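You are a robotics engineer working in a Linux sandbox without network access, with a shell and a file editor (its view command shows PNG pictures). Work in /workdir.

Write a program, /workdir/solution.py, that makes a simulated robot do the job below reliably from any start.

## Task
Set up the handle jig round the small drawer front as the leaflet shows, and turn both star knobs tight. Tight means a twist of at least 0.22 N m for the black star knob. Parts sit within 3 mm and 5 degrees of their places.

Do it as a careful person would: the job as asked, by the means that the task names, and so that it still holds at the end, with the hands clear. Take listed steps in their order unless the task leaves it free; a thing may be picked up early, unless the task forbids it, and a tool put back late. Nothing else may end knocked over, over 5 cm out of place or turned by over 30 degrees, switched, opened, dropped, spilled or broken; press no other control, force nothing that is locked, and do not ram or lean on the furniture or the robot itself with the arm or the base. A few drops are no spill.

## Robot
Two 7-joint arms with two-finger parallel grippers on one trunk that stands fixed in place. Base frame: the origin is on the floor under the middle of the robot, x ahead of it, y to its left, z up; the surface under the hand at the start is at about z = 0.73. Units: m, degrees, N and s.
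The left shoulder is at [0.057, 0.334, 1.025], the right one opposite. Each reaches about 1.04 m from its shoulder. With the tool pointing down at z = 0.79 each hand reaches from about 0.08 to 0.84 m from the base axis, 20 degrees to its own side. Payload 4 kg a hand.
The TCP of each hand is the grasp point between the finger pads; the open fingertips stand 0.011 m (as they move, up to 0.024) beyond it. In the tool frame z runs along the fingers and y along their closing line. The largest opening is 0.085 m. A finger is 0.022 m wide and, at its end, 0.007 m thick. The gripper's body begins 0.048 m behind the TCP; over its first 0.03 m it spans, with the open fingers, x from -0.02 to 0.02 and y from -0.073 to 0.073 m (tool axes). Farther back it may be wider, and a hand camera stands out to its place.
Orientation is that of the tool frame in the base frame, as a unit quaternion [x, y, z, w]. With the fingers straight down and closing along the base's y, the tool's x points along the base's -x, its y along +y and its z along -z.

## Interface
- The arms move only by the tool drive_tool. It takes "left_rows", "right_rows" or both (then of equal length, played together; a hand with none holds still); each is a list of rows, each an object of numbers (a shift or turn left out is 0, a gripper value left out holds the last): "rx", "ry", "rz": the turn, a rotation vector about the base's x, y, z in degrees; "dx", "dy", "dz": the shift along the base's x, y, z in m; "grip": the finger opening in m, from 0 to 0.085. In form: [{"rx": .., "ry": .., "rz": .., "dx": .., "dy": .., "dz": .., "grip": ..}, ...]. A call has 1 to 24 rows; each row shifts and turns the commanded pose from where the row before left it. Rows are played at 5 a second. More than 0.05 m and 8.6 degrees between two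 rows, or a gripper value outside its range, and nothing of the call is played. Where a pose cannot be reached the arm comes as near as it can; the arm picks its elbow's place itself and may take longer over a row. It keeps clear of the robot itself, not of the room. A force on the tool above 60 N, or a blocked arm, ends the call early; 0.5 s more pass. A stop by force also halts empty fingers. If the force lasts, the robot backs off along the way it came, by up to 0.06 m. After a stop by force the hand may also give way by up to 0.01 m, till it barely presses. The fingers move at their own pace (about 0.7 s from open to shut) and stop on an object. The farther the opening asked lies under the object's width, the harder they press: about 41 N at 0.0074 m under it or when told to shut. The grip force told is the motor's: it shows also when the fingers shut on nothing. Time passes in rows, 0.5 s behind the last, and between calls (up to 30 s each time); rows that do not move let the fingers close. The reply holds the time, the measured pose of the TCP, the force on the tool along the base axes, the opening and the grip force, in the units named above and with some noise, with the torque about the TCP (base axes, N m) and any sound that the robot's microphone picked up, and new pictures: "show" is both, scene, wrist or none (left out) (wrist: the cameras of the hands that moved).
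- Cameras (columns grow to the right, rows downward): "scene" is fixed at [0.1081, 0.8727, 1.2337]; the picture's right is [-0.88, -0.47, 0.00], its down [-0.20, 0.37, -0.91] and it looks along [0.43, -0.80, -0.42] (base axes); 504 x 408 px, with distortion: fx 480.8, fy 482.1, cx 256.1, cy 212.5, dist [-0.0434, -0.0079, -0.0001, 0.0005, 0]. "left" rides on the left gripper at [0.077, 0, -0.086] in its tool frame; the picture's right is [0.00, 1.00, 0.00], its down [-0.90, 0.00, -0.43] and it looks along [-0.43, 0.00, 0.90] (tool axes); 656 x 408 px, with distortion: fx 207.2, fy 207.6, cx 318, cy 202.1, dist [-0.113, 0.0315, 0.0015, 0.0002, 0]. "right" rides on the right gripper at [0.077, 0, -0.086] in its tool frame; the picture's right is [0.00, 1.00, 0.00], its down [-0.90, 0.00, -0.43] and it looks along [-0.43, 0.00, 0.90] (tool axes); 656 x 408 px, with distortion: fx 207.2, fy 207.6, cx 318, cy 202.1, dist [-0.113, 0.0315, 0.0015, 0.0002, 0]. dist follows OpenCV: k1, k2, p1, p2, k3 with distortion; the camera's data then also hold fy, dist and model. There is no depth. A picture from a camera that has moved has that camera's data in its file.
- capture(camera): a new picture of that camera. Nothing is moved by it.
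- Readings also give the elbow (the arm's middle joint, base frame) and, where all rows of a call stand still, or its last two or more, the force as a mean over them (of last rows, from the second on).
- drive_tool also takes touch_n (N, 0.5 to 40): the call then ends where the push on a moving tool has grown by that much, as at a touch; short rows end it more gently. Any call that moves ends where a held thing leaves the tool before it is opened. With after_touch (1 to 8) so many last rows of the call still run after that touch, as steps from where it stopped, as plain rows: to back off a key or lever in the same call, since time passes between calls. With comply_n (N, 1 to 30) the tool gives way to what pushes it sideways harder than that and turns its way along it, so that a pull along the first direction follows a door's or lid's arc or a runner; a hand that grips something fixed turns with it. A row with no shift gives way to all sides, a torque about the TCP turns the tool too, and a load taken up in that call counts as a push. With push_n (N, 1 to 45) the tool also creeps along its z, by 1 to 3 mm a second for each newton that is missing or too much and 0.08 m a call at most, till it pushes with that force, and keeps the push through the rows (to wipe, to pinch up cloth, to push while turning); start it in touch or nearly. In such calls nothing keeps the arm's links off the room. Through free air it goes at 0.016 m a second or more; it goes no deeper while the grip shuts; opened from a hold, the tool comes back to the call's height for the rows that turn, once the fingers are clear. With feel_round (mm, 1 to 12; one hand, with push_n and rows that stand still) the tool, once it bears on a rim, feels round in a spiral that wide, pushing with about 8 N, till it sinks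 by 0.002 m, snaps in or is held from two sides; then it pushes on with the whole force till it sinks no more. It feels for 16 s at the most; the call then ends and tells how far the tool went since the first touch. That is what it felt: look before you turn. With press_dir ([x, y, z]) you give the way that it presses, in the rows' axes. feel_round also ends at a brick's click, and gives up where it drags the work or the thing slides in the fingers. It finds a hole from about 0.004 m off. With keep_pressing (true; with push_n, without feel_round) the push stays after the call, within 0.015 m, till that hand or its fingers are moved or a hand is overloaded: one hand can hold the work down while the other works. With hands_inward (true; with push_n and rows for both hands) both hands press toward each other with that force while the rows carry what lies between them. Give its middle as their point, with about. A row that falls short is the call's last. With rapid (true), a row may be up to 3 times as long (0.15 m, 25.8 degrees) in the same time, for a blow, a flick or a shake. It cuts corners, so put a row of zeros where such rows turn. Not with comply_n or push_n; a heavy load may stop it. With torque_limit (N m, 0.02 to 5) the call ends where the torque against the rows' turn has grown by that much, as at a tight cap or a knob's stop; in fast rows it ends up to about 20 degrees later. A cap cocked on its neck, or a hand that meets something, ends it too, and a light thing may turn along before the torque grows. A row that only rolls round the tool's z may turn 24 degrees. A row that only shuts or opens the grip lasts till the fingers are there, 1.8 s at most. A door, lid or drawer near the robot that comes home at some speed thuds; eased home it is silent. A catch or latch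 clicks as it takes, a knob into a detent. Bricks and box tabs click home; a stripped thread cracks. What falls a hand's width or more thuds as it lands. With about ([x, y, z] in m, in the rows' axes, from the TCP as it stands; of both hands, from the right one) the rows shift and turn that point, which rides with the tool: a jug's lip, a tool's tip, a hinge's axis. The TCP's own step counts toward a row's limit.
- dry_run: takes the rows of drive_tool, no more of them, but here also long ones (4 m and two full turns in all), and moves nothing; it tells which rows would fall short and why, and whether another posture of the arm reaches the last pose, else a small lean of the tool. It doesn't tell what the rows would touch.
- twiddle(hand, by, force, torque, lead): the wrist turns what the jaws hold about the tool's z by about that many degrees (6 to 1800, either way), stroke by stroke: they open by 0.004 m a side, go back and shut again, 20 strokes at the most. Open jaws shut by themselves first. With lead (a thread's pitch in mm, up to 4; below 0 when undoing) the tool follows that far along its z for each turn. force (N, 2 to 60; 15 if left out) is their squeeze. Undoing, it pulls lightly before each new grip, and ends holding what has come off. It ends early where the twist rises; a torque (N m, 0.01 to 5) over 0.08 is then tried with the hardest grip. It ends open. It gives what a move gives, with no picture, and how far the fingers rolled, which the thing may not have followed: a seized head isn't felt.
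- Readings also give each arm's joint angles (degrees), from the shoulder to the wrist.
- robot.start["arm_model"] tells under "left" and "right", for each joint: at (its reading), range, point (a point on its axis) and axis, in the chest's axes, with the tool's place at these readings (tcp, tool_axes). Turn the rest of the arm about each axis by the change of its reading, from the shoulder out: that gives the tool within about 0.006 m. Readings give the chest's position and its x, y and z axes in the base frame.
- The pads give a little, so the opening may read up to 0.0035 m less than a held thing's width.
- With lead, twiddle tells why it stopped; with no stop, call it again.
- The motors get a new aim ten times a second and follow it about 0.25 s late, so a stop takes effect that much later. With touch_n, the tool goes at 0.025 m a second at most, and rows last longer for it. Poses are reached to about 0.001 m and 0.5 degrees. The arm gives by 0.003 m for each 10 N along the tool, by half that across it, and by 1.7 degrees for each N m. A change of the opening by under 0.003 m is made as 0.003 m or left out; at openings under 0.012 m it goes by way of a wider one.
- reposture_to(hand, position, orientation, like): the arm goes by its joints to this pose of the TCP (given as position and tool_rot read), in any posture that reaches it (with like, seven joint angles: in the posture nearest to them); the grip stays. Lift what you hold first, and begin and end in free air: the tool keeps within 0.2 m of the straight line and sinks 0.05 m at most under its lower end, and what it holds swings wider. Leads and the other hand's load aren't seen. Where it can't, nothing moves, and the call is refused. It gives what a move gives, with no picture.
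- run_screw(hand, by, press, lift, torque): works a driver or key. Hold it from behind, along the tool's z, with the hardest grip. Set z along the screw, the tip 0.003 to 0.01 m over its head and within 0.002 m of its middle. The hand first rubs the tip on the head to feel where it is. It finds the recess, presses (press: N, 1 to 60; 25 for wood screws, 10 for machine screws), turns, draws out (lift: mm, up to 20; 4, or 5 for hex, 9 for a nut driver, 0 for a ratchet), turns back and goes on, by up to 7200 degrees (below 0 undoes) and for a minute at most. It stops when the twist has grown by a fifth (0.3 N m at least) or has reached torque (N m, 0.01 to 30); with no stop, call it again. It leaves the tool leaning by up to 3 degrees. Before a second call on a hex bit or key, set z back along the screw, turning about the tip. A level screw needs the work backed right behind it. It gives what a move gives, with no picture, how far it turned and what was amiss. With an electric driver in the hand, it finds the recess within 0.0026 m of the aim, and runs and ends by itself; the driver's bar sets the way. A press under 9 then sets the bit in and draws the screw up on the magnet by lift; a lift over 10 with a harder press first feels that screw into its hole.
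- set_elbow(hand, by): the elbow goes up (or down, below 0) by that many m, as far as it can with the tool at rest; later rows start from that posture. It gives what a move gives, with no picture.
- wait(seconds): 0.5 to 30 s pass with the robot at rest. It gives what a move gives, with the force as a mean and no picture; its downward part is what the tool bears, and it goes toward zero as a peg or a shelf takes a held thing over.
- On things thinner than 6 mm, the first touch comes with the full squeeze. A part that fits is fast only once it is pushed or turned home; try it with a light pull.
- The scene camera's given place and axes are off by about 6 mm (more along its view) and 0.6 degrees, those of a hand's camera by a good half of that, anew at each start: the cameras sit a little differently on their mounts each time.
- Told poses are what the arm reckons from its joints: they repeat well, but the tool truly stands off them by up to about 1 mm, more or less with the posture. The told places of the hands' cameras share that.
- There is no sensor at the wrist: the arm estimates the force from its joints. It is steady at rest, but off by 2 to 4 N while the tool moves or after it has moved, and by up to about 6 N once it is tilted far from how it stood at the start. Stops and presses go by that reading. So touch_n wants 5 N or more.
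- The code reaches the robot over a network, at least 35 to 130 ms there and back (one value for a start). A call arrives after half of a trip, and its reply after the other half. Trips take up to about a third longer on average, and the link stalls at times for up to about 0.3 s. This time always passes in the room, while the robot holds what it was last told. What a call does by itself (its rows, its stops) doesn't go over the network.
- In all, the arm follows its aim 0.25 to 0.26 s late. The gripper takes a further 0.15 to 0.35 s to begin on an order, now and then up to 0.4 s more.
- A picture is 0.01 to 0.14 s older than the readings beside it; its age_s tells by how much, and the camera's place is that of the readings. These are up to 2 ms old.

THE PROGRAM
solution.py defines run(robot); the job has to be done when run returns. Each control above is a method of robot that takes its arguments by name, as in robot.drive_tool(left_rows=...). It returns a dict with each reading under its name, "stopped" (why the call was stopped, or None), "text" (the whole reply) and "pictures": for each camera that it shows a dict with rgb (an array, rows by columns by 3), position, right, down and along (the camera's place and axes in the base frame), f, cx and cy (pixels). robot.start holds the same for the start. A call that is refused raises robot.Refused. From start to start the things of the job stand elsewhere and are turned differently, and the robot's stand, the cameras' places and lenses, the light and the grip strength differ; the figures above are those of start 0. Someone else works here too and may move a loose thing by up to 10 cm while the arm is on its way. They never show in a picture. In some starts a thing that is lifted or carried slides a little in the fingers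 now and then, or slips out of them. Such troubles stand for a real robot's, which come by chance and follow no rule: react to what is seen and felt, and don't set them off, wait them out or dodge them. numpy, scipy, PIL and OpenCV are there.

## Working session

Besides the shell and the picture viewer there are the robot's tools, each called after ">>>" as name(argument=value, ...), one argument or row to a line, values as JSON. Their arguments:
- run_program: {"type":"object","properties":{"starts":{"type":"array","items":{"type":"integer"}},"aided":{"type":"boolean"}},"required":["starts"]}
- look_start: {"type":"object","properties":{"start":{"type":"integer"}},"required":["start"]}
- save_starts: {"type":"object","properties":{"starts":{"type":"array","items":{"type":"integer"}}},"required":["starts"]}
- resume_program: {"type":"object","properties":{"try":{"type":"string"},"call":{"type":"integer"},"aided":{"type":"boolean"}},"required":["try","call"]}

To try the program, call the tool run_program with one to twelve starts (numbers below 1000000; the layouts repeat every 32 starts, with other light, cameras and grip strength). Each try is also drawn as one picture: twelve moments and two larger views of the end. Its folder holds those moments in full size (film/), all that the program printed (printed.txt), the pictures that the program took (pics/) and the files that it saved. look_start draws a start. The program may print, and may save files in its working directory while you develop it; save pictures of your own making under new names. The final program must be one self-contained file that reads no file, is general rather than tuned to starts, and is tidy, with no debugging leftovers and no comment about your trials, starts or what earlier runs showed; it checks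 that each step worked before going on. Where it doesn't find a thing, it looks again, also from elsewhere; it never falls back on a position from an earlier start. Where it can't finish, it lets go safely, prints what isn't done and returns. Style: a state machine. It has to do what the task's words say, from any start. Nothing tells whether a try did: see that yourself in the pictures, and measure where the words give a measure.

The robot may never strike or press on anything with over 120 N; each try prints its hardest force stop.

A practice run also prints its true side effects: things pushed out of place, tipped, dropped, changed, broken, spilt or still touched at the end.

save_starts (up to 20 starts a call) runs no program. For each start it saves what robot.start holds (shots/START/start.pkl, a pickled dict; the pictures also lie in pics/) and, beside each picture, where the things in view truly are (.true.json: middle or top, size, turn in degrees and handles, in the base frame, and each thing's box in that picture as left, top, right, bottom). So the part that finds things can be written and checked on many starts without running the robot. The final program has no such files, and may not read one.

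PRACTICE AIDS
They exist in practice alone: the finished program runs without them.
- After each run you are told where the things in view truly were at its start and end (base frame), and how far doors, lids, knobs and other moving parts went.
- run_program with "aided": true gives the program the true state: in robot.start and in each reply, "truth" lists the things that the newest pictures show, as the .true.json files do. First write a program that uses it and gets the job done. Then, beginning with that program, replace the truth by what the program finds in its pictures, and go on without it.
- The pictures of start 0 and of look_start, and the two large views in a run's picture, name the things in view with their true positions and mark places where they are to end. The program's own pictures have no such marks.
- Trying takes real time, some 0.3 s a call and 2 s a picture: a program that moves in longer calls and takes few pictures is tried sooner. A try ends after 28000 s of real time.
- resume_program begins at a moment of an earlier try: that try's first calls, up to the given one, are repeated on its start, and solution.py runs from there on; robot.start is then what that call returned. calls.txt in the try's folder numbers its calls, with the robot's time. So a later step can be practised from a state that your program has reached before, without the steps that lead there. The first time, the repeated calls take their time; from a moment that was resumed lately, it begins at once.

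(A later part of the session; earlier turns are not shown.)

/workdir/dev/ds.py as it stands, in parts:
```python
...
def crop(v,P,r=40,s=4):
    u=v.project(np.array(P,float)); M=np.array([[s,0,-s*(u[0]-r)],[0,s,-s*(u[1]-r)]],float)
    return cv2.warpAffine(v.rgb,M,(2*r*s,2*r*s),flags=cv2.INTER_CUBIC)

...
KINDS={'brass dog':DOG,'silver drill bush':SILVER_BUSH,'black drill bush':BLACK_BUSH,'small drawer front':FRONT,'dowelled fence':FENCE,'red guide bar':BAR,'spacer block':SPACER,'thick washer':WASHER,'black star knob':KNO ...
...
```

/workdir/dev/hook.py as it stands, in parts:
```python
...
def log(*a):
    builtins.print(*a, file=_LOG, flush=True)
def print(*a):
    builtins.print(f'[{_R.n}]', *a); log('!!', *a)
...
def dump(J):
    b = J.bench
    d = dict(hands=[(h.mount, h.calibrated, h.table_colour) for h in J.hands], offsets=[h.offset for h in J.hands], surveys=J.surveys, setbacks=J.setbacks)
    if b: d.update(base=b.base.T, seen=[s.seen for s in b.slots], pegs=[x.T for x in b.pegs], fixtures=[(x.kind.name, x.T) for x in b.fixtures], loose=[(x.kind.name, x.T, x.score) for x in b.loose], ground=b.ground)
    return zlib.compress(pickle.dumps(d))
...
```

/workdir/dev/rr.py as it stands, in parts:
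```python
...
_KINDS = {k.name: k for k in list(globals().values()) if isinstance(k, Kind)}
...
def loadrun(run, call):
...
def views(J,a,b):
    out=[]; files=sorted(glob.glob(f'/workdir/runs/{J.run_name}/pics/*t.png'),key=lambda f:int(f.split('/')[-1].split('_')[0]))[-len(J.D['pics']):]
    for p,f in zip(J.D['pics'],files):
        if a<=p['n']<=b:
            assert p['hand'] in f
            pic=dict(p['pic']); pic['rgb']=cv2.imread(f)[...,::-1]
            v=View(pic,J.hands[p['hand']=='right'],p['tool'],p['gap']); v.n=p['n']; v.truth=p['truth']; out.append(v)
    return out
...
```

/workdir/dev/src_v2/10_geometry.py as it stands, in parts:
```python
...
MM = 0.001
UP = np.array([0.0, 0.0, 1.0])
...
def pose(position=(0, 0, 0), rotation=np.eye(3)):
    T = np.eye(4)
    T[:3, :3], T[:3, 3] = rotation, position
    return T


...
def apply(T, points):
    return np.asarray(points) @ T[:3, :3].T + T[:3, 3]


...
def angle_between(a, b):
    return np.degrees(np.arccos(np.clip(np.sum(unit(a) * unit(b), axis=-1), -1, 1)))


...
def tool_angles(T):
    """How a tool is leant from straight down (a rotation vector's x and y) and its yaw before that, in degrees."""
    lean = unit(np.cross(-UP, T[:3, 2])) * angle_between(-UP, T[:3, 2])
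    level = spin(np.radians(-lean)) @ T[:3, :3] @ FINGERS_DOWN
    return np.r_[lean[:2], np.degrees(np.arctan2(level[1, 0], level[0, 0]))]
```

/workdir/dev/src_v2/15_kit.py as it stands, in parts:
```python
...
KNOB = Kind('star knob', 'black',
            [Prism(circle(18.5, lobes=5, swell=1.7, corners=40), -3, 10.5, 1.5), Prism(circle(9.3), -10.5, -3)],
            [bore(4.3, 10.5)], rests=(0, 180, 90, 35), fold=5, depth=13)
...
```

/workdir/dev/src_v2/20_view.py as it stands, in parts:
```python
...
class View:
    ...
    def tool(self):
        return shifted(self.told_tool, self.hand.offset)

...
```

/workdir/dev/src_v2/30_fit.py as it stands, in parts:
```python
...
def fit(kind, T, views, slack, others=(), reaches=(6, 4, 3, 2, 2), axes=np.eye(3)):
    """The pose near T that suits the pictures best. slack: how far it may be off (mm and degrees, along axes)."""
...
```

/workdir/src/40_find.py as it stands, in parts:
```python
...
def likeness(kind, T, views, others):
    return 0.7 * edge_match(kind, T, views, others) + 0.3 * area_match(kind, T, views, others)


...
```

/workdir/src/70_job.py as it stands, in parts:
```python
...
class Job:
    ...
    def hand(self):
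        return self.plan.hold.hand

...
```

```bash
cd /workdir && cat > dev/t39.py <<'E'
exec(open('/workdir/dev/rr.py').read())
run=sys.argv[1]; ns=eval(sys.argv[2]); name=sys.argv[3]
J=loadrun(run,ns[0]); ims=[]
for n in ns:
    for v in views(J,n,n):
        ts=[t for t in (v.truth or []) if name in t['name']]
        t=min(ts,key=lambda t:np.linalg.norm(np.array(t['centre'])-v.tool[:3,3])) if ts else None
        print(n,t,np.round(v.tool[:3,3]*1e3,1),np.round(tool_angles(v.tool),1))
        ims.append(crop(v,apply(v.tool,[0,0,0.018]),65,4))
while len(ims)%3: ims.append(ims[0]*0)
cv2.imwrite('v/'+sys.argv[4]+'.png',np.vstack([np.hstack(ims[i:i+3]) for i in range(0,len(ims),3)])[...,::-1])
E
python dev/t39.py 055_start22 "[1068,1071,1078,1081,1088,1091]" "star knob" k22; sed -n 1770,1830p runs/055_start22/log.txt | cut -c1-170 | grep -v "r 1 {"; sed -n 1350,1410p runs/055_start15/log.txt | cut -c1-170
```

```text
1068 {'name': 'black star knob', 'centre': [0.827, -0.284, 0.77], 'size': [0.04, 0.038, 0.021], 'yaw': 67.0, 'tilt': 0, 'foot_top_z': [0.76, 0.781]} [ 823.7 -285.9  789.7] [  7.8 -12.9  31.2]
1071 {'name': 'black star knob', 'centre': [0.593, -0.118, 0.817], 'size': [0.04, 0.038, 0.021], 'yaw': -180.0, 'tilt': 4, 'foot_top_z': [0.805, 0.83]} [ 593.8 -118.5  837.6] [  9.   12.3 144.4]
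1078 {'name': 'black star knob', 'centre': [0.59, -0.118, 0.821], 'size': [0.04, 0.038, 0.021], 'yaw': 82.0, 'tilt': 4, 'foot_top_z': [0.808, 0.833]} [ 588.2 -119.1  841.1] [ 10.7 -10.9  45.7]
1081 {'name': 'black star knob', 'centre': [0.592, -0.119, 0.818], 'size': [0.04, 0.038, 0.021], 'yaw': -179.0, 'tilt': 4, 'foot_top_z': [0.805, 0.83]} [ 593.5 -119.3  838. ] [  8.9  12.4 144.6]
1088 {'name': 'black star knob', 'centre': [0.589, -0.118, 0.821], 'size': [0.04, 0.038, 0.021], 'yaw': 81.0, 'tilt': 4, 'foot_top_z': [0.808, 0.833]} [ 587.7 -119.5  841. ] [ 11.  -10.8  45.3]
1091 {'name': 'black star knob', 'centre': [0.592, -0.117, 0.817], 'size': [0.04, 0.038, 0.021], 'yaw': -180.0, 'tilt': 4, 'foot_top_z': [0.805, 0.83]} [ 593.3 -117.4  837.3] [  8.9  12.1 144.5]
  1253 t2231 r 2  [500.   68.6 861. ] [  89.9   -0.1 -119.4] F[ 0.5 -2.4  1.7] g30.4 E[ 455 -302 1167]  
  1254 t2233 r 5  [499.8  -2.  861.4] [  90.     0.1 -119.2] F[ 0.4 -0.4  1.1] g30.4 E[ 454 -348 1170]  
   > plan_route 5 z862
  1255 t2234 r 2  [486.5 -41.2 879.3] [  79.9   -0.3 -116.2] F[ 1.2 -1.7  1.3] g30.4 E[ 419 -351 1242]  
  1256 t2235 r 2  [473.9 -81.2 896.7] [  70.1   -0.1 -112.8] F[ 1.8 -0.6  1. ] g30.4 E[ 377 -350 1300]  
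  1257 t2236 r 3  [ 453.6 -141.1  922.9] [  54.9   -0.2 -108.1] F[ 1.6 -0.8  0.5] g30.4 E[ 300 -341 1369]  
  1258 t2238 r 3  [ 433.8 -199.5  948.4] [  40.1    0.3 -103. ] F[ 2.1 -0.8  0.1] g30.4 E[ 227 -327 1410]  
  1259 t2239 r 3  [ 414.  -259.6  975.8] [ 25.3  -0.3 -98.3] F[ 2.4 -0.1  0.6] g30.4 E[ 161 -321 1432]  
  1260 t2241 r 4  [ 386.9 -339.7 1011.4] [  5.3  -0.2 -91.7] F[ 2.5  0.2 -0.6] g30.4 E[ 100 -327 1443]  
  1261 t2242 r 1  [ 380.5 -359.1 1019.7] [  0.1   0.1 -89.9] F[1.8 1.4 0.6] g30.4 E[  90 -327 1445]  
  1262 t2244 r 2  [ 380.5 -359.2 1019.6] [  0.1   0.1 -89.9] F[1.7 1.4 0.8] g85.3 E[  90 -327 1445]  
  1263 t2245 r reposture_to  [ 379.8 -359.6 1019.7] [  0.1   0.1 -89.9] F[2.3 0.1 0.8] g85.3 E[  89 -333 1445]  
== carry @1263 1553s
   > plan_route 5 z869
  1264 t2248 l 9  [538.7 125.  856.7] [ -46.6    6.5 -169.1] F[-0.2  0.4  3.3] g38.4 E[ 372  285 1303]  
  1265 t2250 l 9  [572.  130.9 844.5] [-16.9   2.2 160.6] F[0.2 2.1 1.5] g38.4 E[ 327  197 1321]  
  1266 t2252 l 5  [590.8 134.5 838.1] [ -0.   -0.1 143.7] F[-0.8  1.5 -0.2] g38.4 E[ 316  143 1300]  
== align @1266 1555s
  1267 t2253 l 1 {'show': 'wrist'} [590.6 134.5 838.5] [ -0.1  -0.1 143.7] F[-0.6  1.3  0.1] g38.4 E[ 316  144 1301]  
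   > fit_held star knob 0.30 moved [-1.2  0.  -2.5] [-0.  -0.  -1.8] at [589.5 134.5 816.1] [142.    0.2   0.1]
   > locate [590.2 135.  806.4] [-0.1 -0.1  0. ]
== insert @1267 1556s
  1268 t2254 l 1  [591.4 134.9 836.5] [ -0.1  -0.1 145.4] F[0.3 0.9 0. ] g38.4 E[ 316  138 1298]  
  1269 t2256 l 6 {'touch_n': 7.0} [591.3 134.9 829. ] [ -0.2  -0.2 146. ] F[0.3 1.2 0.7] g38.4 E[ 318  137 1295] stopped in row 6 (left hand): the force on the tool chang
  1270 t2260 l 16  [589.4 134.  829.1] [-0.2 -0.3 45.5] F[-2.5  3.2  6.4] g38.4 E[ 339  208 1316]  
  1271 t2262 l 12 {'touch_n': 16} [590.3 133.6 837.5] [-0.2 -0.4 45.4] F[-0.5  1.3  0.2] g38.4 E[ 336  209 1318]  
  1272 t2263 l 1  [590.3 133.8 839.5] [-0.2 -0.4 45.4] F[0.5 1.8 0.9] g38.4 E[ 335  210 1320]  
!! The star knob did not go in.
== align @1272 1560s
  1273 t2264 l 1 {'show': 'wrist'} [590.3 133.6 840.3] [-0.2 -0.4 45.4] F[0.7 1.7 0.8] g38.4 E[ 335  210 1320]  
   > fit_held star knob 0.63 moved [ 1.1 -0.8  0.5] [ 0.1  0.  -0.1] at [591.8 133.8 818.4] [43.6 -0.2 -0.4]
   > locate [590.3 134.7 806.4] [-0.1 -0.1  0. ]
  1274 t2268 l 15  [591.8 133.8 836.9] [  0.1  -0.  145.6] F[0.1 1.5 1.3] g38.4 E[ 316  142 1300]  
  1275 t2268 l 1 {'show': 'wrist'} [591.9 133.8 836.9] [  0.1  -0.  145.6] F[0.1 1.7 1.1] g38.4 E[ 316  142 1300]  
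   > fit_held star knob 0.45 moved [-0.6 -0.9 -0.9] [ 0.   0.  -0.4] at [590.7 134.2 814.1] [143.3  -0.   -0. ]
   > locate [590.3 134.9 806.4] [-0.1 -0.1  0. ]
== insert @1275 1563s
  1276 t2269 l 1  [591.3 134.4 836. ] [  0.  -0. 146.] F[0.2 2.1 1.9] g38.4 E[ 316  138 1298]  
  1277 t2271 l 6 {'touch_n': 7.0} [591.5 134.8 829.2] [  0.1  -0.  146. ] F[0.8 1.3 1.8] g38.4 E[ 319  138 1294] stopped in row 6 (left hand): the force on the tool chang
  1278 t2275 l 16  [589.7 133.9 829.1] [-0.   0.4 46.7] F[-3.4  3.6  6. ] g38.4 E[ 340  208 1313]  
  1279 t2278 l 12 {'touch_n': 16} [590.8 133.5 837.9] [ 0.  -0.  46.7] F[ 1.1  1.7 -1.2] g38.4 E[ 338  209 1316]  
  1280 t2279 l 1  [590.6 133.4 839.7] [ 0.1  0.  46.7] F[ 0.1  2.3 -1. ] g38.4 E[ 337  210 1318]  
!! The star knob did not go in.
== align @1280 1567s
  1281 t2280 l 1 {'show': 'wrist'} [590.6 133.3 839.5] [ 0.1  0.  46.7] F[-0.2  2.3 -1. ] g38.4 E[ 337  210 1318]  
   > fit_held star knob 0.62 moved [ 0.6 -0.2  0.7] [ 0.   0.  -0.6] at [591.7 134.2 817.4] [43.8 -0.1  0.2]
   > locate [590.1 134.9 806.3] [-0.1 -0.1 -0. ]
  1282 t2283 l 15  [592.4 134.  836.2] [  0.1   0.1 146.6] F[-1.2  0.8 -0.7] g38.4 E[ 318  141 1298]  
  1283 t2284 l 1 {'show': 'wrist'} [592.3 133.6 836.9] [  0.1   0.1 146.6] F[-0.7  1.1 -0.6] g38.4 E[ 318  141 1299]  
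   > fit_held star knob 0.43 moved [-0.2 -0.3 -0.5] [0.  0.  0.3] at [591.  134.3 814.3] [144.1  -0.2   0.1]
   > locate [590.2 135.1 806.4] [-0.1 -0.  -0. ]
== insert @1283 1570s
  1284 t2285 l 1  [592.  134.4 835.7] [  0.1   0.1 146.6] F[-1.1  0.9  0.2] g38.4 E[ 318  142 1298]  
  1285 t2287 l 6 {'touch_n': 7.0} [591.8 134.6 829.2] [  0.1   0.1 146.6] F[-0.4  1.7  0.1] g38.4 E[ 319  140 1295] stopped in row 6 (left hand): the force on the tool ch
  1286 t2291 l 16  [589.6 133.8 829.2] [-0.5 -0.1 46.2] F[-1.   1.3  6.7] g38.4 E[ 342  215 1315]  
  1287 t2294 l 12 {'touch_n': 16} [589.5 134.  837.5] [-0.5 -0.1 46. ] F[-0.5  0.9 -0.8] g38.4 E[ 338  216 1319]  
  1288 t2294 l 1  [589.5 133.9 839.7] [-0.5 -0.1 46.2] F[-0.2  0.2 -0.6] g38.4 E[ 338  217 1320]  
!! The star knob did not go in.
== recover @1288 1574s
  1289 t2297 l wait {'seconds': 1.5} [589.6 134.  840.5] [-0.5 -0.1 46.2] F[-0.5  0.  -0.5] g38.4 E[ 337  217 1320]  
   > plan_route 5 z840
   > refresh True 0.53 [433.  101.2 743.8] [-35.3  33.1  12. ]
   plan left star knob cost 1.12 pick [438.4  95.3 761.9] [ 14.6  15.4 106.6] open 38/54 goal [589.9  85.  806.4] [144.   -0.   -0.1] slot True drop 0.0
== grasp @918 1302s
   > plan_route 5 z806
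  919 t1630 l 1  [446.1  97.9 806.8] [ 14.5  15.3 106.4] F[ 0.5 -1.3 -1.2] g54.3 E[ 339  171 1296]  
  920 t1633 l 12 {'touch_n': 7.0} [438.8  95.  762.1] [ 14.5  15.3 106.3] F[ 0.8 -0.2  0.3] g53.9 E[ 352  160 1276]  
  921 t1635 l 2  [439.2  94.9 762.8] [ 14.5  15.3 106.4] F[ 0.3 -0.3  3.2] g39.2 E[ 351  159 1276]  
  922 t1637 l 7 {'touch_n': 20} [439.1  94.9 792.4] [ 14.3  15.3 106.4] F[ 0.  -1.6 -1.5] g39.2 E[ 341  168 1293]  
  923 t1638 l 1 {'show': 'wrist'} [439.   95.1 792. ] [ 14.3  15.3 106.4] F[ 0.1 -1.6 -1.5] g39.2 E[ 341  168 1293]  
   > fit_held star knob 0.39 moved [-1.8  1.5  0.8] [ 0.6 -0.6  2.1] at [431.4 102.9 773.8] [103.8 -33.1  11.7]
== carry @923 1306s
   > plan_route 5 z792
  924 t1640 l 8  [547.8  90.3 826. ] [ -2.5  -4.5 131.9] F[-0.7 -0.1 -1.5] g39.2 E[ 315  216 1339]  
  925 t1641 l 3  [588.9  87.6 839.1] [ -8.9 -12.4 142. ] F[ 0.5 -0.6  0.2] g39.2 E[ 313  236 1348]  
== align @925 1307s
  926 t1642 l 1 {'show': 'wrist'} [588.6  87.5 839.1] [ -8.8 -12.3 141.9] F[ 0.6 -0.5  0. ] g39.2 E[ 312  236 1348]  
   > fit_held star knob 0.41 moved [ 0.4  0.4 -0.9] [ 1.  -0.7 -4.5] at [590.   85.7 817.1] [139.6   0.   -1.4]
   > locate [589.7  84.7 806.3] [-0.  -0.   0.1]
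  927 t1643 l 1  [588.5  86.8 837.4] [ -8.6 -11.9 146.3] F[ 1.2  0.2 -1. ] g39.2 E[ 313  231 1347]  
  928 t1644 l 1 {'show': 'wrist'} [588.1  86.  837.2] [ -8.7 -12.  146.3] F[ 1.   0.2 -0.8] g39.2 E[ 311  231 1347]  
   > fit_held star knob 0.42 moved [-0.3  0.4  0.7] [ 0.2 -0.1 -0.9] at [589.   84.4 815.8] [143.   -0.2  -0.4]
   > locate [589.6  85.2 806.3] [-0.  -0.   0.1]
== insert @928 1309s
  929 t1645 l 1  [588.3  86.4 835.1] [ -8.5 -12.1 147.3] F[ 0.6 -0.3 -0.7] g39.2 E[ 313  230 1346]  
  930 t1646 l 6 {'touch_n': 7.0} [588.9  86.1 833.7] [ -8.5 -12.1 147.3] F[ 1.  -0.1 -0.6] g39.2 E[ 313  230 1344] stopped in row 5 (left hand): the force on the tool cha
  931 t1660 l 2 {'push_n': 12, 'feel_round': 5, 'press_dir': [0, 0, -1]} [594.4  74.6 825.5] [ -8.9 -13.  147.4] F[ 0.8 -0.1  6.9] g38.1 E[ 318  223 1337]  
  932 t1662 l 9 {'touch_n': 7.0} [596.3  72.3 816.9] [ -9.4 -13.7 147.4] F[-0.1 -1.   0.8] g38.1 E[ 323  221 1334] stopped in row 9 (left hand): the force on the tool cha
  933 t1666 l 16  [599.3  70.  816.5] [-14.1   5.4  72.4] F[-0.3 -3.   2.8] g38.1 E[ 405  310 1264]  
  934 t1668 l set_elbow {'by': 0.2} [599.4  70.1 816.5] [-14.    5.5  72.4] F[-0.1 -3.   3.2] g38.1 E[ 387  261 1279]  left hand out of reach, approached as far as the ar
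  935 t1669 l 5  [596.7  67.3 817.1] [-10.4  11.1  47.2] F[-6.5 -4.8  9. ] g38.1 E[ 407  259 1251]  
  936 t1672 l 12 {'touch_n': 16} [600.1  72.5 823.2] [-10.2  10.6  47.3] F[ 0.7 -0.3 -0.8] g38.1 E[ 405  261 1255]  
  937 t1673 l 2  [600.4  72.1 838.5] [-10.2  10.6  47.3] F[-0.5 -0.6 -0.8] g38.1 E[ 401  261 1260]  
!! The star knob did not go in.
== align @937 1323s
  938 t1674 l 1 {'show': 'wrist'} [600.4  72.1 838.2] [-10.3  10.7  47.3] F[-0.5 -0.6 -0.9] g38.1 E[ 401  261 1261]  
   > fit_held star knob 0.63 moved [-0.2 -0.4 -0.5] [0.1 0.  0.4] at [598.3  71.1 816.3] [44.3 -0.2 -0. ]
   > locate [589.6  84.9 806.2] [0.  0.  0.1]
  939 t1677 l 13  [592.6  84.8 835.6] [ -9.1  -5.8 119.6] F[ 0.2 -1.8 -0.9] g38.1 E[ 326  217 1331]  
  940 t1679 l 5  [589.4  87.5 836.3] [ -8.7 -12.  147. ] F[ 0.3 -0.9 -0.8] g38.1 E[ 296  192 1344]  
  941 t1680 l 1 {'show': 'wrist'} [589.6  87.9 835.7] [ -8.7 -12.  147. ] F[ 0.2 -0.8 -0.6] g38.1 E[ 298  193 1344]  
   > fit_held star knob 0.58 moved [ 0.4 -0.1  0.2] [-0.8  0.6  3.9] at [591.3  86.  814.1] [147.8  -0.3   0.9]
   > locate [589.7  85.  806.4] [0. 0. 0.]
  942 t1680 l 1  [588.9  87.7 836.3] [ -8.7 -12.4 143.2] F[-0.3 -0.4 -1.8] g38.1 E[ 297  196 1345]  
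  943 t1681 l 1 {'show': 'wrist'} [588.8  87.3 836.5] [ -8.7 -12.4 143.2] F[-0.2 -0.4 -1.8] g38.1 E[ 297  196 1345]  
   > fit_held star knob 0.60 moved [ 0.3 -0.1 -0. ] [ 0.2 -0.1 -0.8] at [591.1  85.5 814.8] [143.4   0.   -0.4]
   > locate [589.9  85.2 806.2] [-0.   0.   0.1]
== insert @943 1328s
  944 t1682 l 1  [588.1  87.9 834.6] [ -8.8 -12.  143.7] F[-0.6 -0.6 -1.1] g38.1 E[ 299  196 1343]  
  945 t1684 l 6 {'touch_n': 7.0} [588.3  87.3 828.2] [ -8.8 -11.9 143.7] F[ 0.1 -2.5 -0.3] g38.1 E[ 301  194 1341] stopped in row 6 (left hand): the force on the tool cha
  946 t1688 l 18  [591.6  88.  826.6] [-12.8   7.7  58.6] F[ 0.9 -1.1  2.2] g38.1 E[ 390  282 1280]  
  947 t1690 l 3  [592.   87.3 825.8] [-10.7  10.9  43.7] F[-2.4 -1.1 -1.6] g38.1 E[ 403  280 1264]  
  948 t1694 l 12 {'touch_n': 16} [592.3  88.1 836.3] [-10.8  10.8  43.8] F[-0.2 -0.8 -0.7] g38.1 E[ 400  282 1268]  
  949 t1694 l 1  [592.4  87.2 839.6] [-10.8  10.8  43.8] F[-0.2 -0.9 -0.5] g38.1 E[ 398  281 1269]  
!! The star knob did not go in.
== align @949 1333s
  950 t1695 l 1 {'show': 'wrist'} [592.5  87.3 839.4] [-10.8  10.8  43.8] F[-0.1 -0.9 -0.4] g38.1 E[ 398  281 1269]  
   > fit_held star knob 0.66 moved [0.7 0.3 1.4] [0.  0.1 0.1] at [591.   85.6 819.2] [44.2  0.2 -0.2]
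   > locate [589.7  85.2 806.3] [0.  0.  0.1]
  951 t1698 l 12  [588.9  86.9 837.3] [ -9.4  -4.5 110.4] F[ 0.5 -0.7  0.1] g38.1 E[ 332  234 1331]  
  952 t1700 l 6  [587.   86.1 835.3] [ -8.6 -12.3 143.6] F[ 0.9 -0.1 -1.2] g38.1 E[ 298  199 1345]  
  953 t1701 l 1 {'show': 'wrist'} [586.7  85.6 835.2] [ -8.7 -12.1 143.4] F[ 1.6 -0.6 -0.7] g38.1 E[ 299  201 1346]  
```

View /workdir/v/k22.png

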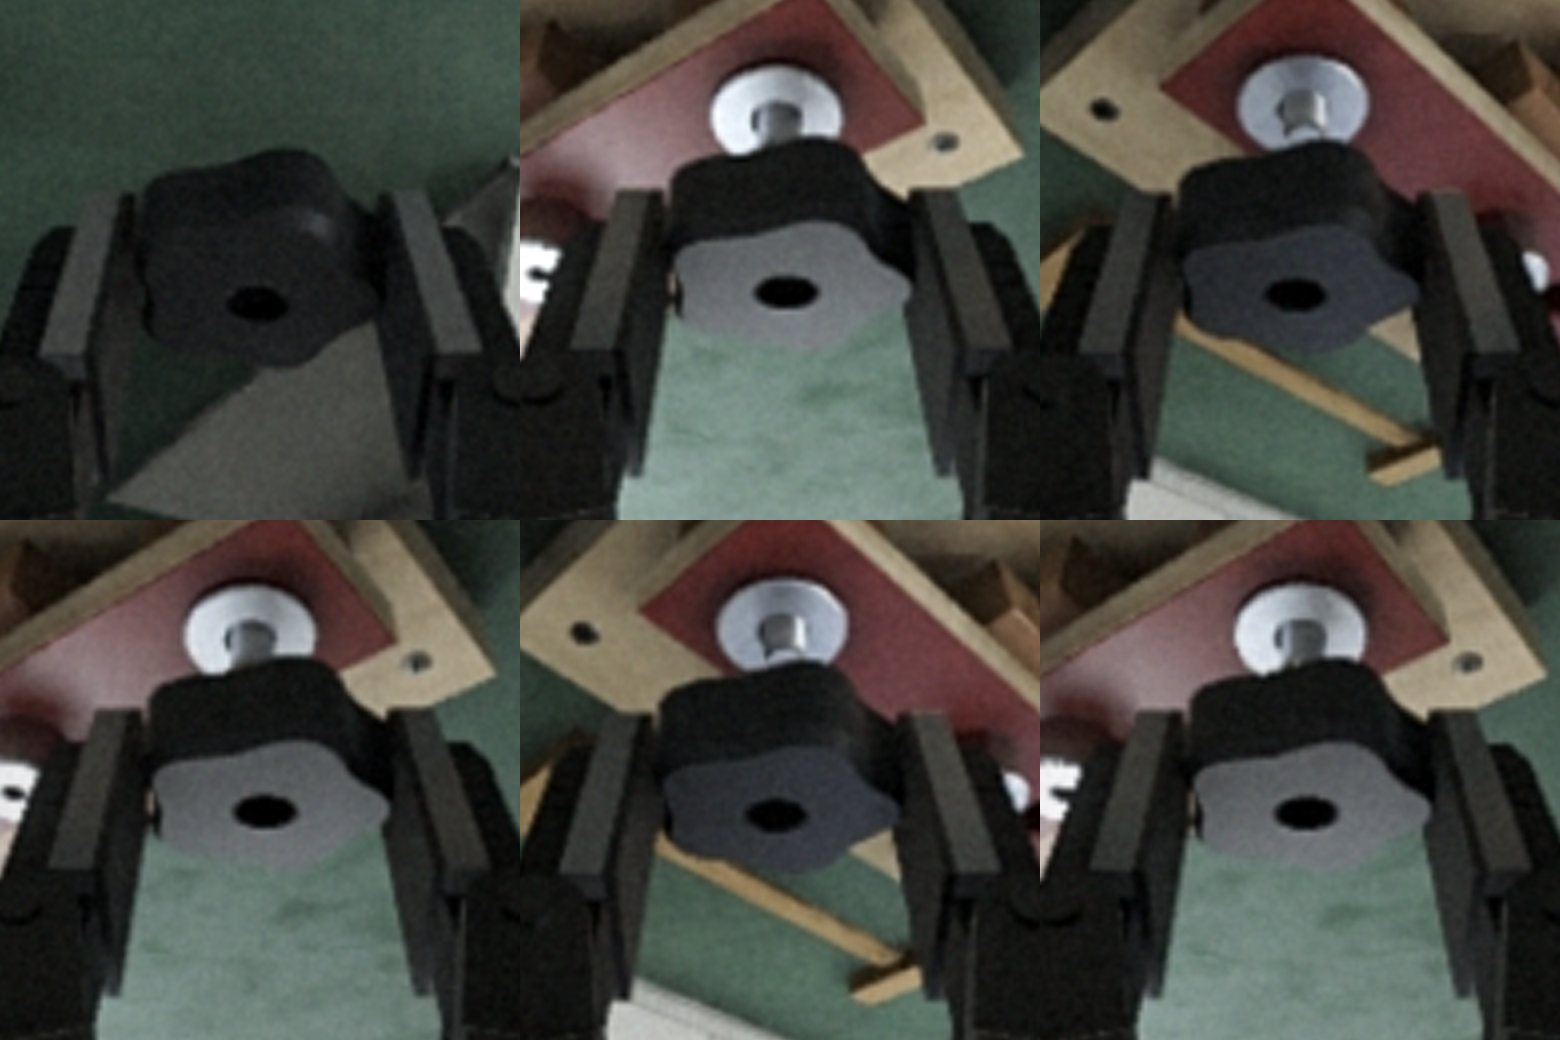

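```bash
cd /workdir && cat src/20_view.py; for r in runs/04[3-7]_* runs/050_*; do grep -v "calls,\|jig is set" $r/printed.txt | sed 's/^\[[0-9]*\] //' | sed "s|^|$(basename $r) |"; done | awk '{r=$1; $1=""; c[$0]++; s[$0]=s[$0]" "substr(r,1,3)"/"substr(r,10)} END{for(k in c) print c[k],k,":",substr(s[k],1,120)}' | sort -rn; ls -d runs/04[3-7]_* runs/050_* | wc -l
```

```text
# ------------------------------------------------------------------------------------------------------------- pictures

def tip_reach(gap):
    """How far the fingertips stand beyond the TCP at an opening."""
    return np.interp(gap, [0.02, 0.03, 0.04, 0.056, 0.066, 0.085], [0.0241, 0.0235, 0.0221, 0.0196, 0.0173, 0.0107])


def finger_sections(gap):
    """One finger from its tip back to the palm, as sections: half width, inner y, outer y, z (tool axes)."""
    inner, tip = gap / 2, tip_reach(gap)
    return np.array([[0.011, inner, inner + 0.008, tip], [0.011, inner, inner + 0.011, tip - 0.006],
                     [0.011, inner, inner + 0.015, tip - 0.036], [0.0195, inner, inner + 0.016, tip - 0.039],
                     [0.0195, inner, inner + 0.032, tip - 0.046], [0.02, 0.0, max(inner + 0.032, 0.062), -0.064],
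                     [0.038, 0.0, 0.055 + 0.2 * gap, -0.075]])


def ramp(value, zero, one):
    return np.clip((value - zero) / (one - zero), 0, 1)


def table_colour(rgb):
    """The usual colour of the green table top in a picture."""
    pixels = rgb[:rgb.shape[0] // 2].reshape(-1, 3).astype(float)
    red, green, blue = pixels.T
    greenish = (green > 1.12 * red) & (green > 0.95 * blue) & (green > 30)
    return np.median(pixels[greenish], axis=0) if greenish.sum() > 3000 else np.full(3, np.nan)


def materials(rgb, table):
    """How much each pixel looks like each material (0..255), judged by its colour beside that of the table."""
    tint = np.log((cv2.GaussianBlur(rgb.astype(np.float32), (0, 0), 0.7) + 3) / (table + 3).astype(np.float32))
    light = tint[..., 1]
    red, blue = tint[..., 0] - light, tint[..., 2] - light

    def near(first, last, spread):
        (r0, b0), (r1, b1) = first, last
        share = np.clip(((red - r0) * (r1 - r0) + (blue - b0) * (b1 - b0)) / ((r1 - r0) ** 2 + (b1 - b0) ** 2), 0, 1)
        return ramp(np.hypot(red - r0 - share * (r1 - r0), blue - b0 - share * (b1 - b0)), 1.5 * spread, 0.5 * spread)

    scores = {
        'table': ramp(red - 0.25 * np.minimum(-blue, 0.2), 0.13, 0.07) * ramp(blue, -0.3, -0.2) * ramp(blue, 0.17, 0.11)
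        * ramp(light, -1.5, -1.1),
        'shadow': ramp(light, -0.9, -1.2) * ramp(red, 0.3, 0.2),
        'brass': ramp(-blue - 0.8 * np.maximum(red - 0.45, 0), 0.38, 0.58) * ramp(light, -1.2, -0.8),
        'silver': np.maximum(near((0.17, 0.13), (0.23, 0.19), 0.085) * ramp(light, -0.55, -0.25),
                             ramp(rgb.min(axis=2), 225.0, 240.0)),
        'black': near((0.16, 0.13), (0.25, 0.22), 0.12) * ramp(light, -0.15, -0.45),
        'brown': near((0.38, 0.1), (0.72, -0.25), 0.13) * ramp(light, 0.45, 0.2),
        'wood': near((0.3, 0.0), (0.52, -0.26), 0.12) * ramp(light, -0.3, 0.1),
        'red': ramp(red + 1.5 * np.clip(blue, -0.4, 0.15), 0.6, 0.85)}
    scores['beech'] = scores['wood'] * ramp(red - 0.5 * blue, 0.33, 0.45)
    scores['tipped knob'] = np.minimum(scores['black'] + scores['brass'] + scores['silver'], 1)
    return {name: (255 * score).astype(np.uint8) for name, score in scores.items()}


class View:
    """One picture of a hand's camera, with the corrections known for that camera."""

    def __init__(self, picture, hand, tool, gap):
        self.rgb = np.ascontiguousarray(picture['rgb'], np.uint8)
        self.hand, self.told_tool, self.gap = hand, tool, gap
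        self.told = pose(picture['position'], np.array([picture['right'], picture['down'], picture['along']]).T)
        self.focal = np.array([picture['f'], picture.get('fy', picture['f'])])
        self.centre = np.array([picture['cx'], picture['cy']])
        self.dist = np.array(picture.get('dist', np.zeros(5)), float)
        self.mask_mount = self.mask = None

    @property
    def tool(self):
        return shifted(self.told_tool, self.hand.offset)

    @property
    def camera(self):
        return shifted(self.told, self.hand.offset) @ self.hand.mount

    @cached_property
    def material(self):
        return materials(self.rgb, self.hand.table_colour)

    def facing(self, T):
        """How squarely the top or bottom of a thing in a pose faces the camera: 0 if edge on, 1 if full face."""
        return abs(unit(self.camera[:3, 3] - T[:3, 3]) @ T[:3, 2])

    def colour_of(self, kind, T):
        """How much each pixel looks like a thing in a pose.

        The guide bar's sides are bare wood. Tipped over, a knob shows its brass boss and its glossy rim.
        """
        if kind is BAR and self.facing(T) < 0.15:
            return self.material['wood']
        return self.material['tipped knob' if kind is KNOB and T[2, 2] < 0.9 else kind.material]

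    @property
    def clear(self):
        """255 where the picture shows the room, 0 where it shows the hand itself or is too near its rim."""
        if self.mask_mount is not self.hand.mount:
            covered = np.zeros(self.rgb.shape[:2], np.uint8)
            sections = finger_sections(self.gap)
            for side in (-1, 1):
                rims = [[(x, side * y, z) for x in (-half, half) for y in (inner, outer)]
                        for half, inner, outer, z in sections]
                for near, far in zip(rims, rims[1:]):
                    fill_hull(covered, self.project(apply(self.tool, near + far)))
            covered = cv2.dilate(covered, np.ones((3, 3)), iterations=1 if self.hand.calibrated else 14)
            covered[:3], covered[-45:], covered[:, :3], covered[:, -3:] = 1, 1, 1, 1
            self.mask_mount, self.mask = self.hand.mount, np.where(covered, 0, 255).astype(np.uint8)
        return self.mask

    def pixels(self, local):
        """Pixel places of points in the camera's frame; far outside the picture for points it cannot see."""
        depth = np.maximum(local[..., 2], 1e-4)
        x, y = local[..., 0] / depth, local[..., 1] / depth
        k1, k2, p1, p2, k3 = self.dist.tolist()
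        r2 = np.minimum(x * x + y * y, 9.0)
        radial = 1 + r2 * (k1 + r2 * (k2 + r2 * k3))
        u = x * radial + 2 * p1 * x * y + p2 * (r2 + 2 * x * x)
        v = y * radial + p1 * (r2 + 2 * y * y) + 2 * p2 * x * y
        return np.stack([u * float(self.focal[0]) + float(self.centre[0]),
                         v * float(self.focal[1]) + float(self.centre[1])], axis=-1)

    def project(self, points):
        return self.pixels(apply(inverse(self.camera), points))

    def sees(self, points):
        return sample(self.clear, self.project(np.reshape(points, (1, -1, 3))))[0] > 250


def sample(image, pixels):
    """An image's values at a 2-d array of pixel places; zero outside it."""
    return cv2.remap(image, np.clip(pixels, -9, 9999).astype(np.float32), None, cv2.INTER_LINEAR)


def fill_hull(image, points, value=1):
    hull = cv2.convexHull(np.round(np.clip(points, -2000, 3000) * 8).astype(np.int32))
    cv2.fillConvexPoly(image, hull, value, shift=3)
16  The silver bush was not held as it should be. :  045/76 045/77 045/79 045/79 045/80 045/81 045/81 045/81 045/82 045/84 045/84 045/85 045/87 047/100 047/109 050/123
9  The washer was not held as it should be. :  045/76 045/77 045/79 045/83 045/84 045/84 046/97 047/106 050/130
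9  The star knob was not held as it should be. :  045/76 045/77 045/77 045/79 045/80 045/81 045/84 045/87 046/92
8  The spacer block was not held as it should be. :  045/76 045/78 045/79 045/80 045/81 045/83 045/84 045/85
8  The brass dog was not held as it should be. :  045/76 045/77 045/78 045/79 045/82 045/85 045/86 050/130
6  No washer is to be seen. :  050/130 050/130 050/130 050/130 050/130 050/130
5  Things round the brass dog are not where they were. :  045/83 045/86 047/106 047/108 050/125
5  The black bush was not held as it should be. :  045/76 045/82 045/83 046/89 046/94
4  The brass dog did not go in. :  045/86 050/130 050/130 050/130
3  Things round the spacer block are not where they were. :  046/88 046/92 046/96
3  The guide bar did not go in. :  047/106 047/106 047/106
3  The brass dog has been moved to where there is more room. :  045/76 047/101 050/133
2  Things round the star knob are not where they were. :  045/81 046/89
2  The star knob has been moved to where there is more room. :  045/81 050/128
2  The fingers did not close on the brass dog. :  046/91 046/95
2  The black bush has been moved to where there is more room. :  047/102 050/134
1  tiny 436.0 [0.5842, 0.1814, 0.7786] [4.7, -2.2, 7.0] None | [] :  043/65
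1  tiny 435.3 [0.5883, 0.1798, 0.7815] [-0.8, 0.3, -2.5] None | [] :  044/65
1  sync 433.2 [0.5883, 0.1798, 0.7815] [-0.5, -0.1, -1.9] stopped in row 4 (right hand): the force on the tool changed by as much as was asked; the commanded pose now lies on the row's line, as far along as the tool got | ["stopped in row 4 (right hand): the force on the tool changed by as much as was asked; the commanded pose now lies on the row's line, as far along as the tool got"] :  044/65
1  sync 432.7 [0.5882, 0.1801, 0.7815] [6.0, -3.8, 9.2] None | [] :  043/65
1  rise 437.8 [0.584, 0.1794, 0.7989] [5.9, -1.1, -4.3] None | [] :  043/65
1  rise 436.5 [0.5884, 0.18, 0.8119] [0.5, 0.5, -1.3] None | [] :  044/65
1  open 434.5 [0.5883, 0.1799, 0.7814] [-1.1, 0.2, -2.3] None | [] :  043/65
1  open 434.5 [0.5883, 0.1798, 0.7814] [-0.7, 0.3, -2.5] None | [] :  044/65
1  Things round the drawer front are not where they were. :  050/133
1  The washer has been moved to where there is more room. :  045/79
1  The star knob did not go in. :  046/88
1  The spacer block has been moved to where there is more room. :  045/84
1  The silver bush is not seen to sit in its place. :  046/93
1  The silver bush has been moved to where there is more room. :  045/81
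1  The guide bar was not held as it should be. :  047/106
1  The fingers did not close on the washer. :  045/84
1  The fingers did not close on the silver bush. :  046/93
1  The drawer front was not held as it should be. :  045/76
1  Not done: the washer of step 8 is not in place; the star knob of step 9 is not in place; the star knob of step 9 is not in place; a star knob is not tight; a star knob is not tight. :  050/130
1  No star knob is to be seen. :  045/81
50
```

```bash
cd /workdir && cat > dev/t40.py <<'E'
exec(open('/workdir/dev/rr.py').read())
import re
rows=[]
for f in sorted(glob.glob('/workdir/runs/04[56]_*/log.txt')+glob.glob('/workdir/runs/05[25]_*/log.txt')):
    run=f.split('/')[-2]; L=open(f).read().split('\n'); st=None
    for i,l in enumerate(L):
        if l.startswith('=='): st=l.split()[1]
        m=re.match(r'\s+> fit_held (star knob|black bush) (\S+) moved \[(.*?)\] \[(.*?)\] at \[(.*?)\] \[(.*?)\]',l)
        if m and st=='align':
            n=int(L[i-1].split()[0]); a=[np.array(m.group(k).split(),float) for k in (3,4,5,6)]
            T=pose(a[2]*MM,Rotation.from_euler('ZYX',a[3],degrees=True).as_matrix()); T0=pose(T[:3,3]-a[0]*MM,Rotation.from_rotvec(-a[1],degrees=True).as_matrix()@T[:3,:3])
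            rows.append((run,n,m.group(1),float(m.group(2)),T0,T))
out=[]
for run in sorted({r[0] for r in rows}):
    for r in [r for r in rows if r[0]==run]:
        try: J=loadrun(run,r[1]); v=views(J,r[1],r[1])[0]
        except Exception as e: print(run,e); continue
        ts=[t for t in (v.truth or []) if r[2].split()[-1] in t['name'] and 'black' in t['name']]
        if not ts: continue
        t=min(ts,key=lambda t:np.linalg.norm(np.array(t['centre'])-r[5][:3,3]))
        if np.linalg.norm(np.array(t['centre'])-r[5][:3,3])>0.012: continue
        out.append((r,v.rgb,v.told,v.told_tool,v.gap,v.focal,v.centre,v.dist,v.hand.name,v.hand.mount,v.hand.offset,v.hand.table_colour,t))
pickle.dump(out,open('/workdir/dev/heldblack.pkl','wb'))
for name in ('star knob','black bush'):
    S=np.array([o[0][3] for o in out if o[0][2]==name]); print(name,len(S),np.percentile(S,[0,5,10,25,50,75]))
    for o in out:
        if o[0][2]==name and o[0][3]<0.5: print(o[0][:4],(o[0][5][:3,3]-o[-1]['centre'])*1e3,o[-1]['tilt'],np.round(tool_angles(o[3])))
E
python dev/t40.py 2>&1 | grep -v -i warn | cut -c1-150
```

```text
star knob 115 [0.3   0.407 0.478 0.63  0.7   0.73 ]
('045_start78', 608, 'star knob', 0.4) [1.4 1.8 1.2] 1 [ 22. -30.  38.]
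('046_start99', 396, 'star knob', 0.39) [ 0.3 -0.2  0.2] 0 [ -22.   31. -144.]
('055_start14', 1369, 'star knob', 0.45) [ 1.6  0.7 -0.2] 1 [ 22. -30.  38.]
('055_start15', 926, 'star knob', 0.41) [-4.   0.7  1.1] 35 [ -9. -12. 142.]
('055_start15', 928, 'star knob', 0.42) [-4.   1.4  1.8] 34 [ -9. -12. 146.]
('055_start22', 1071, 'star knob', 0.39) [-3.7  1.5 -2.5] 4 [  9.  12. 144.]
('055_start22', 1081, 'star knob', 0.4) [-2.8  1.8 -3.3] 4 [  9.  12. 145.]
('055_start22', 1091, 'star knob', 0.39) [-3.   1.6 -2.6] 4 [  9.  12. 145.]
('055_start22', 1267, 'star knob', 0.3) [-0.5 -0.5 -0.9] 4 [ -0.  -0. 144.]
('055_start22', 1275, 'star knob', 0.45) [-0.3  0.2 -0.9] 4 [  0.  -0. 146.]
('055_start22', 1283, 'star knob', 0.43) [ 0.   0.3 -0.7] 5 [  0.   0. 147.]
('055_start22', 1403, 'star knob', 0.41) [-0.8  0.2 -1.6] 1 [  0.   0. 145.]
black bush 43 [0.28  0.402 0.422 0.46  0.49  0.5  ]
('045_start78', 494, 'black bush', 0.45) [1.  1.6 0.9] 0 [ 0.  0. 36.]
('045_start79', 654, 'black bush', 0.49) [1.8 0.5 0.9] 0 [ -5.  -6. 138.]
('045_start80', 551, 'black bush', 0.49) [ 1.5  0.8 -0.7] 0 [ 5. -6. 37.]
('045_start81', 393, 'black bush', 0.4) [-0.7 -0.4 -0.2] 1 [ 6. -3. 63.]
('045_start82', 688, 'black bush', 0.49) [ 0.2 -0.5  0.1] 0 [  -0.   -0. -165.]
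('045_start84', 446, 'black bush', 0.44) [-0.2  1.1  0.3] 0 [ 0. -0. 80.]
('045_start86', 526, 'black bush', 0.49) [-0.6 -0.5 -1.6] 0 [ 0. -0. 77.]
('045_start87', 411, 'black bush', 0.46) [-0.2  0.6 -0.4] 0 [-0.  0. 69.]
('046_start90', 288, 'black bush', 0.47) [ 0.5  0.7 -0.1] 1 [-0. -0. 58.]
('046_start91', 447, 'black bush', 0.49) [ 0.1 -0.9 -0.2] 0 [ 0.  0. 95.]
('046_start92', 417, 'black bush', 0.28) [0.2 0.1 0.1] 0 [ 7. -3. 64.]
('046_start94', 426, 'black bush', 0.49) [ 0.1 -0.1 -0.4] 1 [ 0.  0. 50.]
('046_start95', 443, 'black bush', 0.49) [-1.1 -0.3  1.4] 1 [ 0. -0. 99.]
('046_start96', 419, 'black bush', 0.46) [-0.7  0.3  0.5] 0 [-0.  0. 81.]
('046_start98', 330, 'black bush', 0.49) [ 0.7  1.6 -0.6] 1 [ 0.  0. 94.]
('046_start99', 278, 'black bush', 0.46) [0.9 0.7 0.3] 0 [ 0. -0. 66.]
('052_start1', 898, 'black bush', 0.47) [-0.7  0.2  0.5] 2 [-7. -0. 93.]
('052_start10', 1020, 'black bush', 0.49) [ 0.1 -0.2  0.2] 0 [ 0. -0. 67.]
('052_start2', 1076, 'black bush', 0.47) [-0.2  1.3  1. ] 0 [ 0.  0. 93.]
('052_start3', 760, 'black bush', 0.46) [-0.5  0.2  0. ] 1 [-0.  0. 62.]
('052_start4', 564, 'black bush', 0.45) [-1.   0.2  0. ] 0 [-7.  3. 69.]
('052_start5', 664, 'black bush', 0.42) [ 0.   1.3 -0.3] 0 [-0. -0. 84.]
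('052_start6', 997, 'black bush', 0.43) [0.4 0.2 0.3] 1 [   0.   -0. -100.]
('052_start7', 901, 'black bush', 0.48) [-0.5  0.6 -0.3] 0 [ 0. -0. 70.]
('055_start12', 1024, 'black bush', 0.45) [-0.1  0.3  0. ] 0 [ 0. -0. 69.]
('055_start14', 1231, 'black bush', 0.49) [-0.3 -1.2  0.3] 1 [  0.   0. 130.]
('055_start18', 799, 'black bush', 0.4) [ 0.2 -0.7 -1.6] 1 [-15. -17. 138.]
('055_start20', 412, 'black bush', 0.49) [-0.4 -0.3  0.4] 0 [ 0. -0. 70.]
('055_start21', 792, 'black bush', 0.46) [ 0.4  0.  -0.4] 0 [  0.   0. 152.]
('055_start22', 763, 'black bush', 0.42) [1.2 0.5 0.2] 5 [ -7.  -2. -73.]
('055_start23', 453, 'black bush', 0.48) [-0.1 -0.7  0.2] 0 [ 0. -0. 53.]
```

```bash
cd /workdir && cat > dev/t41.py <<'E'
exec(open('/workdir/dev/rr.py').read())
import re
rows=[]; N={k.name:n for n,k in KINDS.items()}
for f in sorted(glob.glob('/workdir/runs/04[56]_*/log.txt')+glob.glob('/workdir/runs/05[25]_*/log.txt')):
    run=f.split('/')[-2]; L=open(f).read().split('\n'); st=None
    for i,l in enumerate(L):
        if l.startswith('=='): st=l.split()[1]
        m=re.match(r'\s+> fit_held ([a-z ]+) (\S+) moved \[(.*?)\] \[(.*?)\] at \[(.*?)\] \[(.*?)\]',l)
        if m and st=='align':
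            n=int(L[i-1].split()[0]); a=[np.array(m.group(k).split(),float) for k in (3,4,5,6)]
            T=pose(a[2]*MM,Rotation.from_euler('ZYX',a[3],degrees=True).as_matrix())
            rows.append((run,n,m.group(1),float(m.group(2)),T))
out=[]
for run in sorted({r[0] for r in rows}):
    J=loadrun(run,10**6)
    for r in [r for r in rows if r[0]==run]:
        v=views(J,r[1],r[1])[0]; kind=_KINDS[r[2]]
        ts=[t for t in (v.truth or []) if t['name']==N[r[2]]]
        if not ts: continue
        t=min(ts,key=lambda t:np.linalg.norm(np.array(t['centre'])-r[4][:3,3]))
        if np.linalg.norm(np.array(t['centre'])-r[4][:3,3])>0.02: continue
        play,turn=(2,8) if kind is KNOB else (0.7,1)
        T=fit(kind,r[4],[v],[2,play,2.5,0.3,6,turn],axes=v.tool[:3,:3]); T=fit(kind,T,[v],[2,play,2.5,0.3,6,turn],axes=v.tool[:3,:3],reaches=(3,2,2))
        tl=lambda T:min(angle_between(T[:3,2],UP),angle_between(T[:3,2],-UP))
        out.append((run,r[1],r[2],min(t['tilt'],180-t['tilt']),tl(r[4]),tl(T),r[3],likeness(kind,T,[v],()),np.linalg.norm((r[4][:3,3]-t['centre'])[:2])*1e3,np.linalg.norm((T[:3,3]-t['centre'])[:2])*1e3))
pickle.dump(out,open('/tmp/t41.pkl','wb'))
for name in sorted({o[2] for o in out}):
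    A=np.array([o[3:] for o in out if o[2]==name and o[3]<=1]); print(name,len(A),'est tilt',np.percentile(A[:,2],[50,90,100]).round(1),'gain',np.percentile(A[:,4]-A[:,3],[50,90,100]).round(2),'xy',np.percentile(A[:,5],[50,90]).round(1),np.percentile(A[:,6],[50,90]).round(1))
    for o in out:
        if o[2]==name and o[3]>=3: print('    ',o[:2],np.round(o[3:],2))
E
python dev/t41.py 2>&1 | grep -v -i warn | cut -c1-150
```

```text
black bush 40 est tilt [1.9 3.  4.2] gain [0.   0.02 0.05] xy [0.8 1.7] [1.  1.9]
     ('055_start22', 763) [5.   0.28 2.98 0.42 0.44 1.3  1.22]
brass dog 176 est tilt [ 2.4  3.7 11.9] gain [0.03 0.06 0.17] xy [0.9 1.7] [1.4 2.3]
     ('045_start76', 316) [4.   0.3  0.55 0.61 0.63 0.92 0.76]
     ('045_start79', 299) [6.   0.22 3.24 0.51 0.56 2.48 2.21]
     ('045_start85', 246) [6.   0.32 0.99 0.55 0.57 1.92 1.86]
     ('045_start85', 248) [6.   0.36 1.46 0.58 0.58 2.04 1.67]
     ('045_start86', 388) [6.   0.3  4.32 0.39 0.47 2.6  1.32]
     ('045_start86', 393) [14.    0.6  11.52  0.4   0.67  3.96  1.57]
     ('045_start86', 395) [14.    0.1   8.96  0.39  0.63  4.33  1.89]
     ('052_start3', 264) [3.   0.1  5.12 0.58 0.64 0.63 4.71]
     ('052_start4', 300) [6.   0.14 2.2  0.58 0.58 1.8  1.86]
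     ('052_start4', 302) [6.   0.2  2.68 0.55 0.59 1.46 1.52]
     ('052_start8', 306) [6.   0.14 1.35 0.52 0.56 2.   1.93]
     ('055_start12', 248) [6.   0.51 0.98 0.6  0.6  2.21 2.25]
     ('055_start12', 250) [6.   0.22 0.82 0.57 0.59 2.02 2.15]
     ('055_start14', 391) [6.   0.14 0.96 0.54 0.56 0.64 0.3 ]
     ('055_start18', 316) [5.   0.1  0.68 0.58 0.59 1.7  1.49]
     ('055_start21', 249) [7.   0.14 5.11 0.58 0.64 1.17 0.43]
drawer front 44 est tilt [0.3 0.6 1.3] gain [0.   0.01 0.02] xy [0.7 1.5] [0.7 1.6]
fence 48 est tilt [0.6 1.1 1.7] gain [0.   0.01 0.03] xy [1.  1.7] [1.  1.7]
guide bar 36 est tilt [0.3 0.7 1.1] gain [0.04 0.18 0.21] xy [1.1 1.9] [0.9 1.4]
     ('045_start76', 633) [8.   0.2  0.1  0.63 0.73 1.65 0.66]
     ('045_start78', 477) [4.   0.14 0.23 0.53 0.75 2.62 1.55]
     ('045_start80', 387) [4.   0.22 0.47 0.67 0.73 2.38 1.37]
     ('045_start82', 374) [4.   0.14 0.23 0.54 0.74 2.15 1.11]
     ('046_start92', 363) [3.   0.5  0.26 0.59 0.73 1.32 1.65]
     ('046_start95', 370) [4.   0.2  0.03 0.6  0.8  1.63 1.15]
     ('052_start5', 647) [4.   0.28 0.45 0.72 0.74 1.12 1.09]
     ('052_start9', 923) [5.   0.28 0.83 0.77 0.78 1.12 1.19]
     ('055_start12', 852) [8.   0.22 0.51 0.74 0.74 1.53 1.5 ]
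     ('055_start15', 540) [3.   0.71 0.77 0.75 0.76 0.92 0.86]
silver bush 96 est tilt [1.6 3.3 4.4] gain [0.02 0.06 0.1 ] xy [1.  2.1] [1.4 2.5]
spacer block 94 est tilt [1.  2.5 9.2] gain [0.01 0.04 0.46] xy [1.3 2.1] [1.4 2.4]
star knob 90 est tilt [1.6 2.6 8.1] gain [0.01 0.03 0.17] xy [1.3 2.1] [1.2 2. ]
     ('046_start94', 500) [3.   0.   2.38 0.63 0.7  1.06 0.55]
     ('052_start3', 1200) [7.   0.45 3.89 0.62 0.64 0.92 0.59]
     ('052_start3', 1207) [5.   0.32 2.49 0.68 0.73 0.3  0.72]
     ('052_start3', 1210) [5.   0.67 4.8  0.63 0.63 0.85 0.93]
     ('052_start3', 1212) [5.   0.22 3.11 0.65 0.66 1.1  1.32]
     ('052_start3', 1219) [5.   0.58 3.44 0.61 0.7  1.2  0.79]
     ('052_start3', 1222) [5.   0.42 4.54 0.63 0.64 1.2  1.26]
     ('055_start15', 926) [35.    1.4   3.25  0.41  0.41  4.06  4.19]
     ('055_start15', 928) [34.    0.45  3.71  0.42  0.42  4.24  4.4 ]
     ('055_start15', 938) [18.    0.2   4.7   0.63  0.62  1.14  0.93]
     ('055_start15', 941) [18.    0.95  8.52  0.58  0.67  0.7   0.59]
     ('055_start15', 943) [18.    0.4   8.15  0.6   0.67  0.51  0.28]
     ('055_start20', 714) [4.   0.1  1.37 0.73 0.73 1.2  1.79]
     ('055_start22', 1071) [4.   0.14 1.78 0.39 0.4  3.99 2.71]
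     ('055_start22', 1078) [4.   0.22 4.06 0.58 0.63 2.97 0.54]
     ('055_start22', 1081) [4.   0.2  1.74 0.4  0.42 3.33 1.47]
     ('055_start22', 1088) [4.   0.22 3.39 0.54 0.6  3.16 1.15]
     ('055_start22', 1091) [4.   0.32 2.61 0.39 0.41 3.4  1.58]
     ('055_start22', 1267) [4.   0.22 0.19 0.3  0.31 0.71 0.93]
     ('055_start22', 1273) [4.   0.45 0.81 0.63 0.63 0.82 0.96]
     ('055_start22', 1275) [4.   0.   0.73 0.45 0.46 0.36 0.48]
     ('055_start22', 1281) [5.   0.22 0.84 0.62 0.63 0.73 1.06]
     ('055_start22', 1283) [5.   0.22 1.18 0.43 0.44 0.3  0.52]
washer 75 est tilt [1.5 3.1 6.5] gain [0.01 0.04 0.06] xy [0.8 1.5] [1. 2.]
     ('052_start8', 921) [10.    0.1  10.47  0.41  0.64  0.58  0.45]
```

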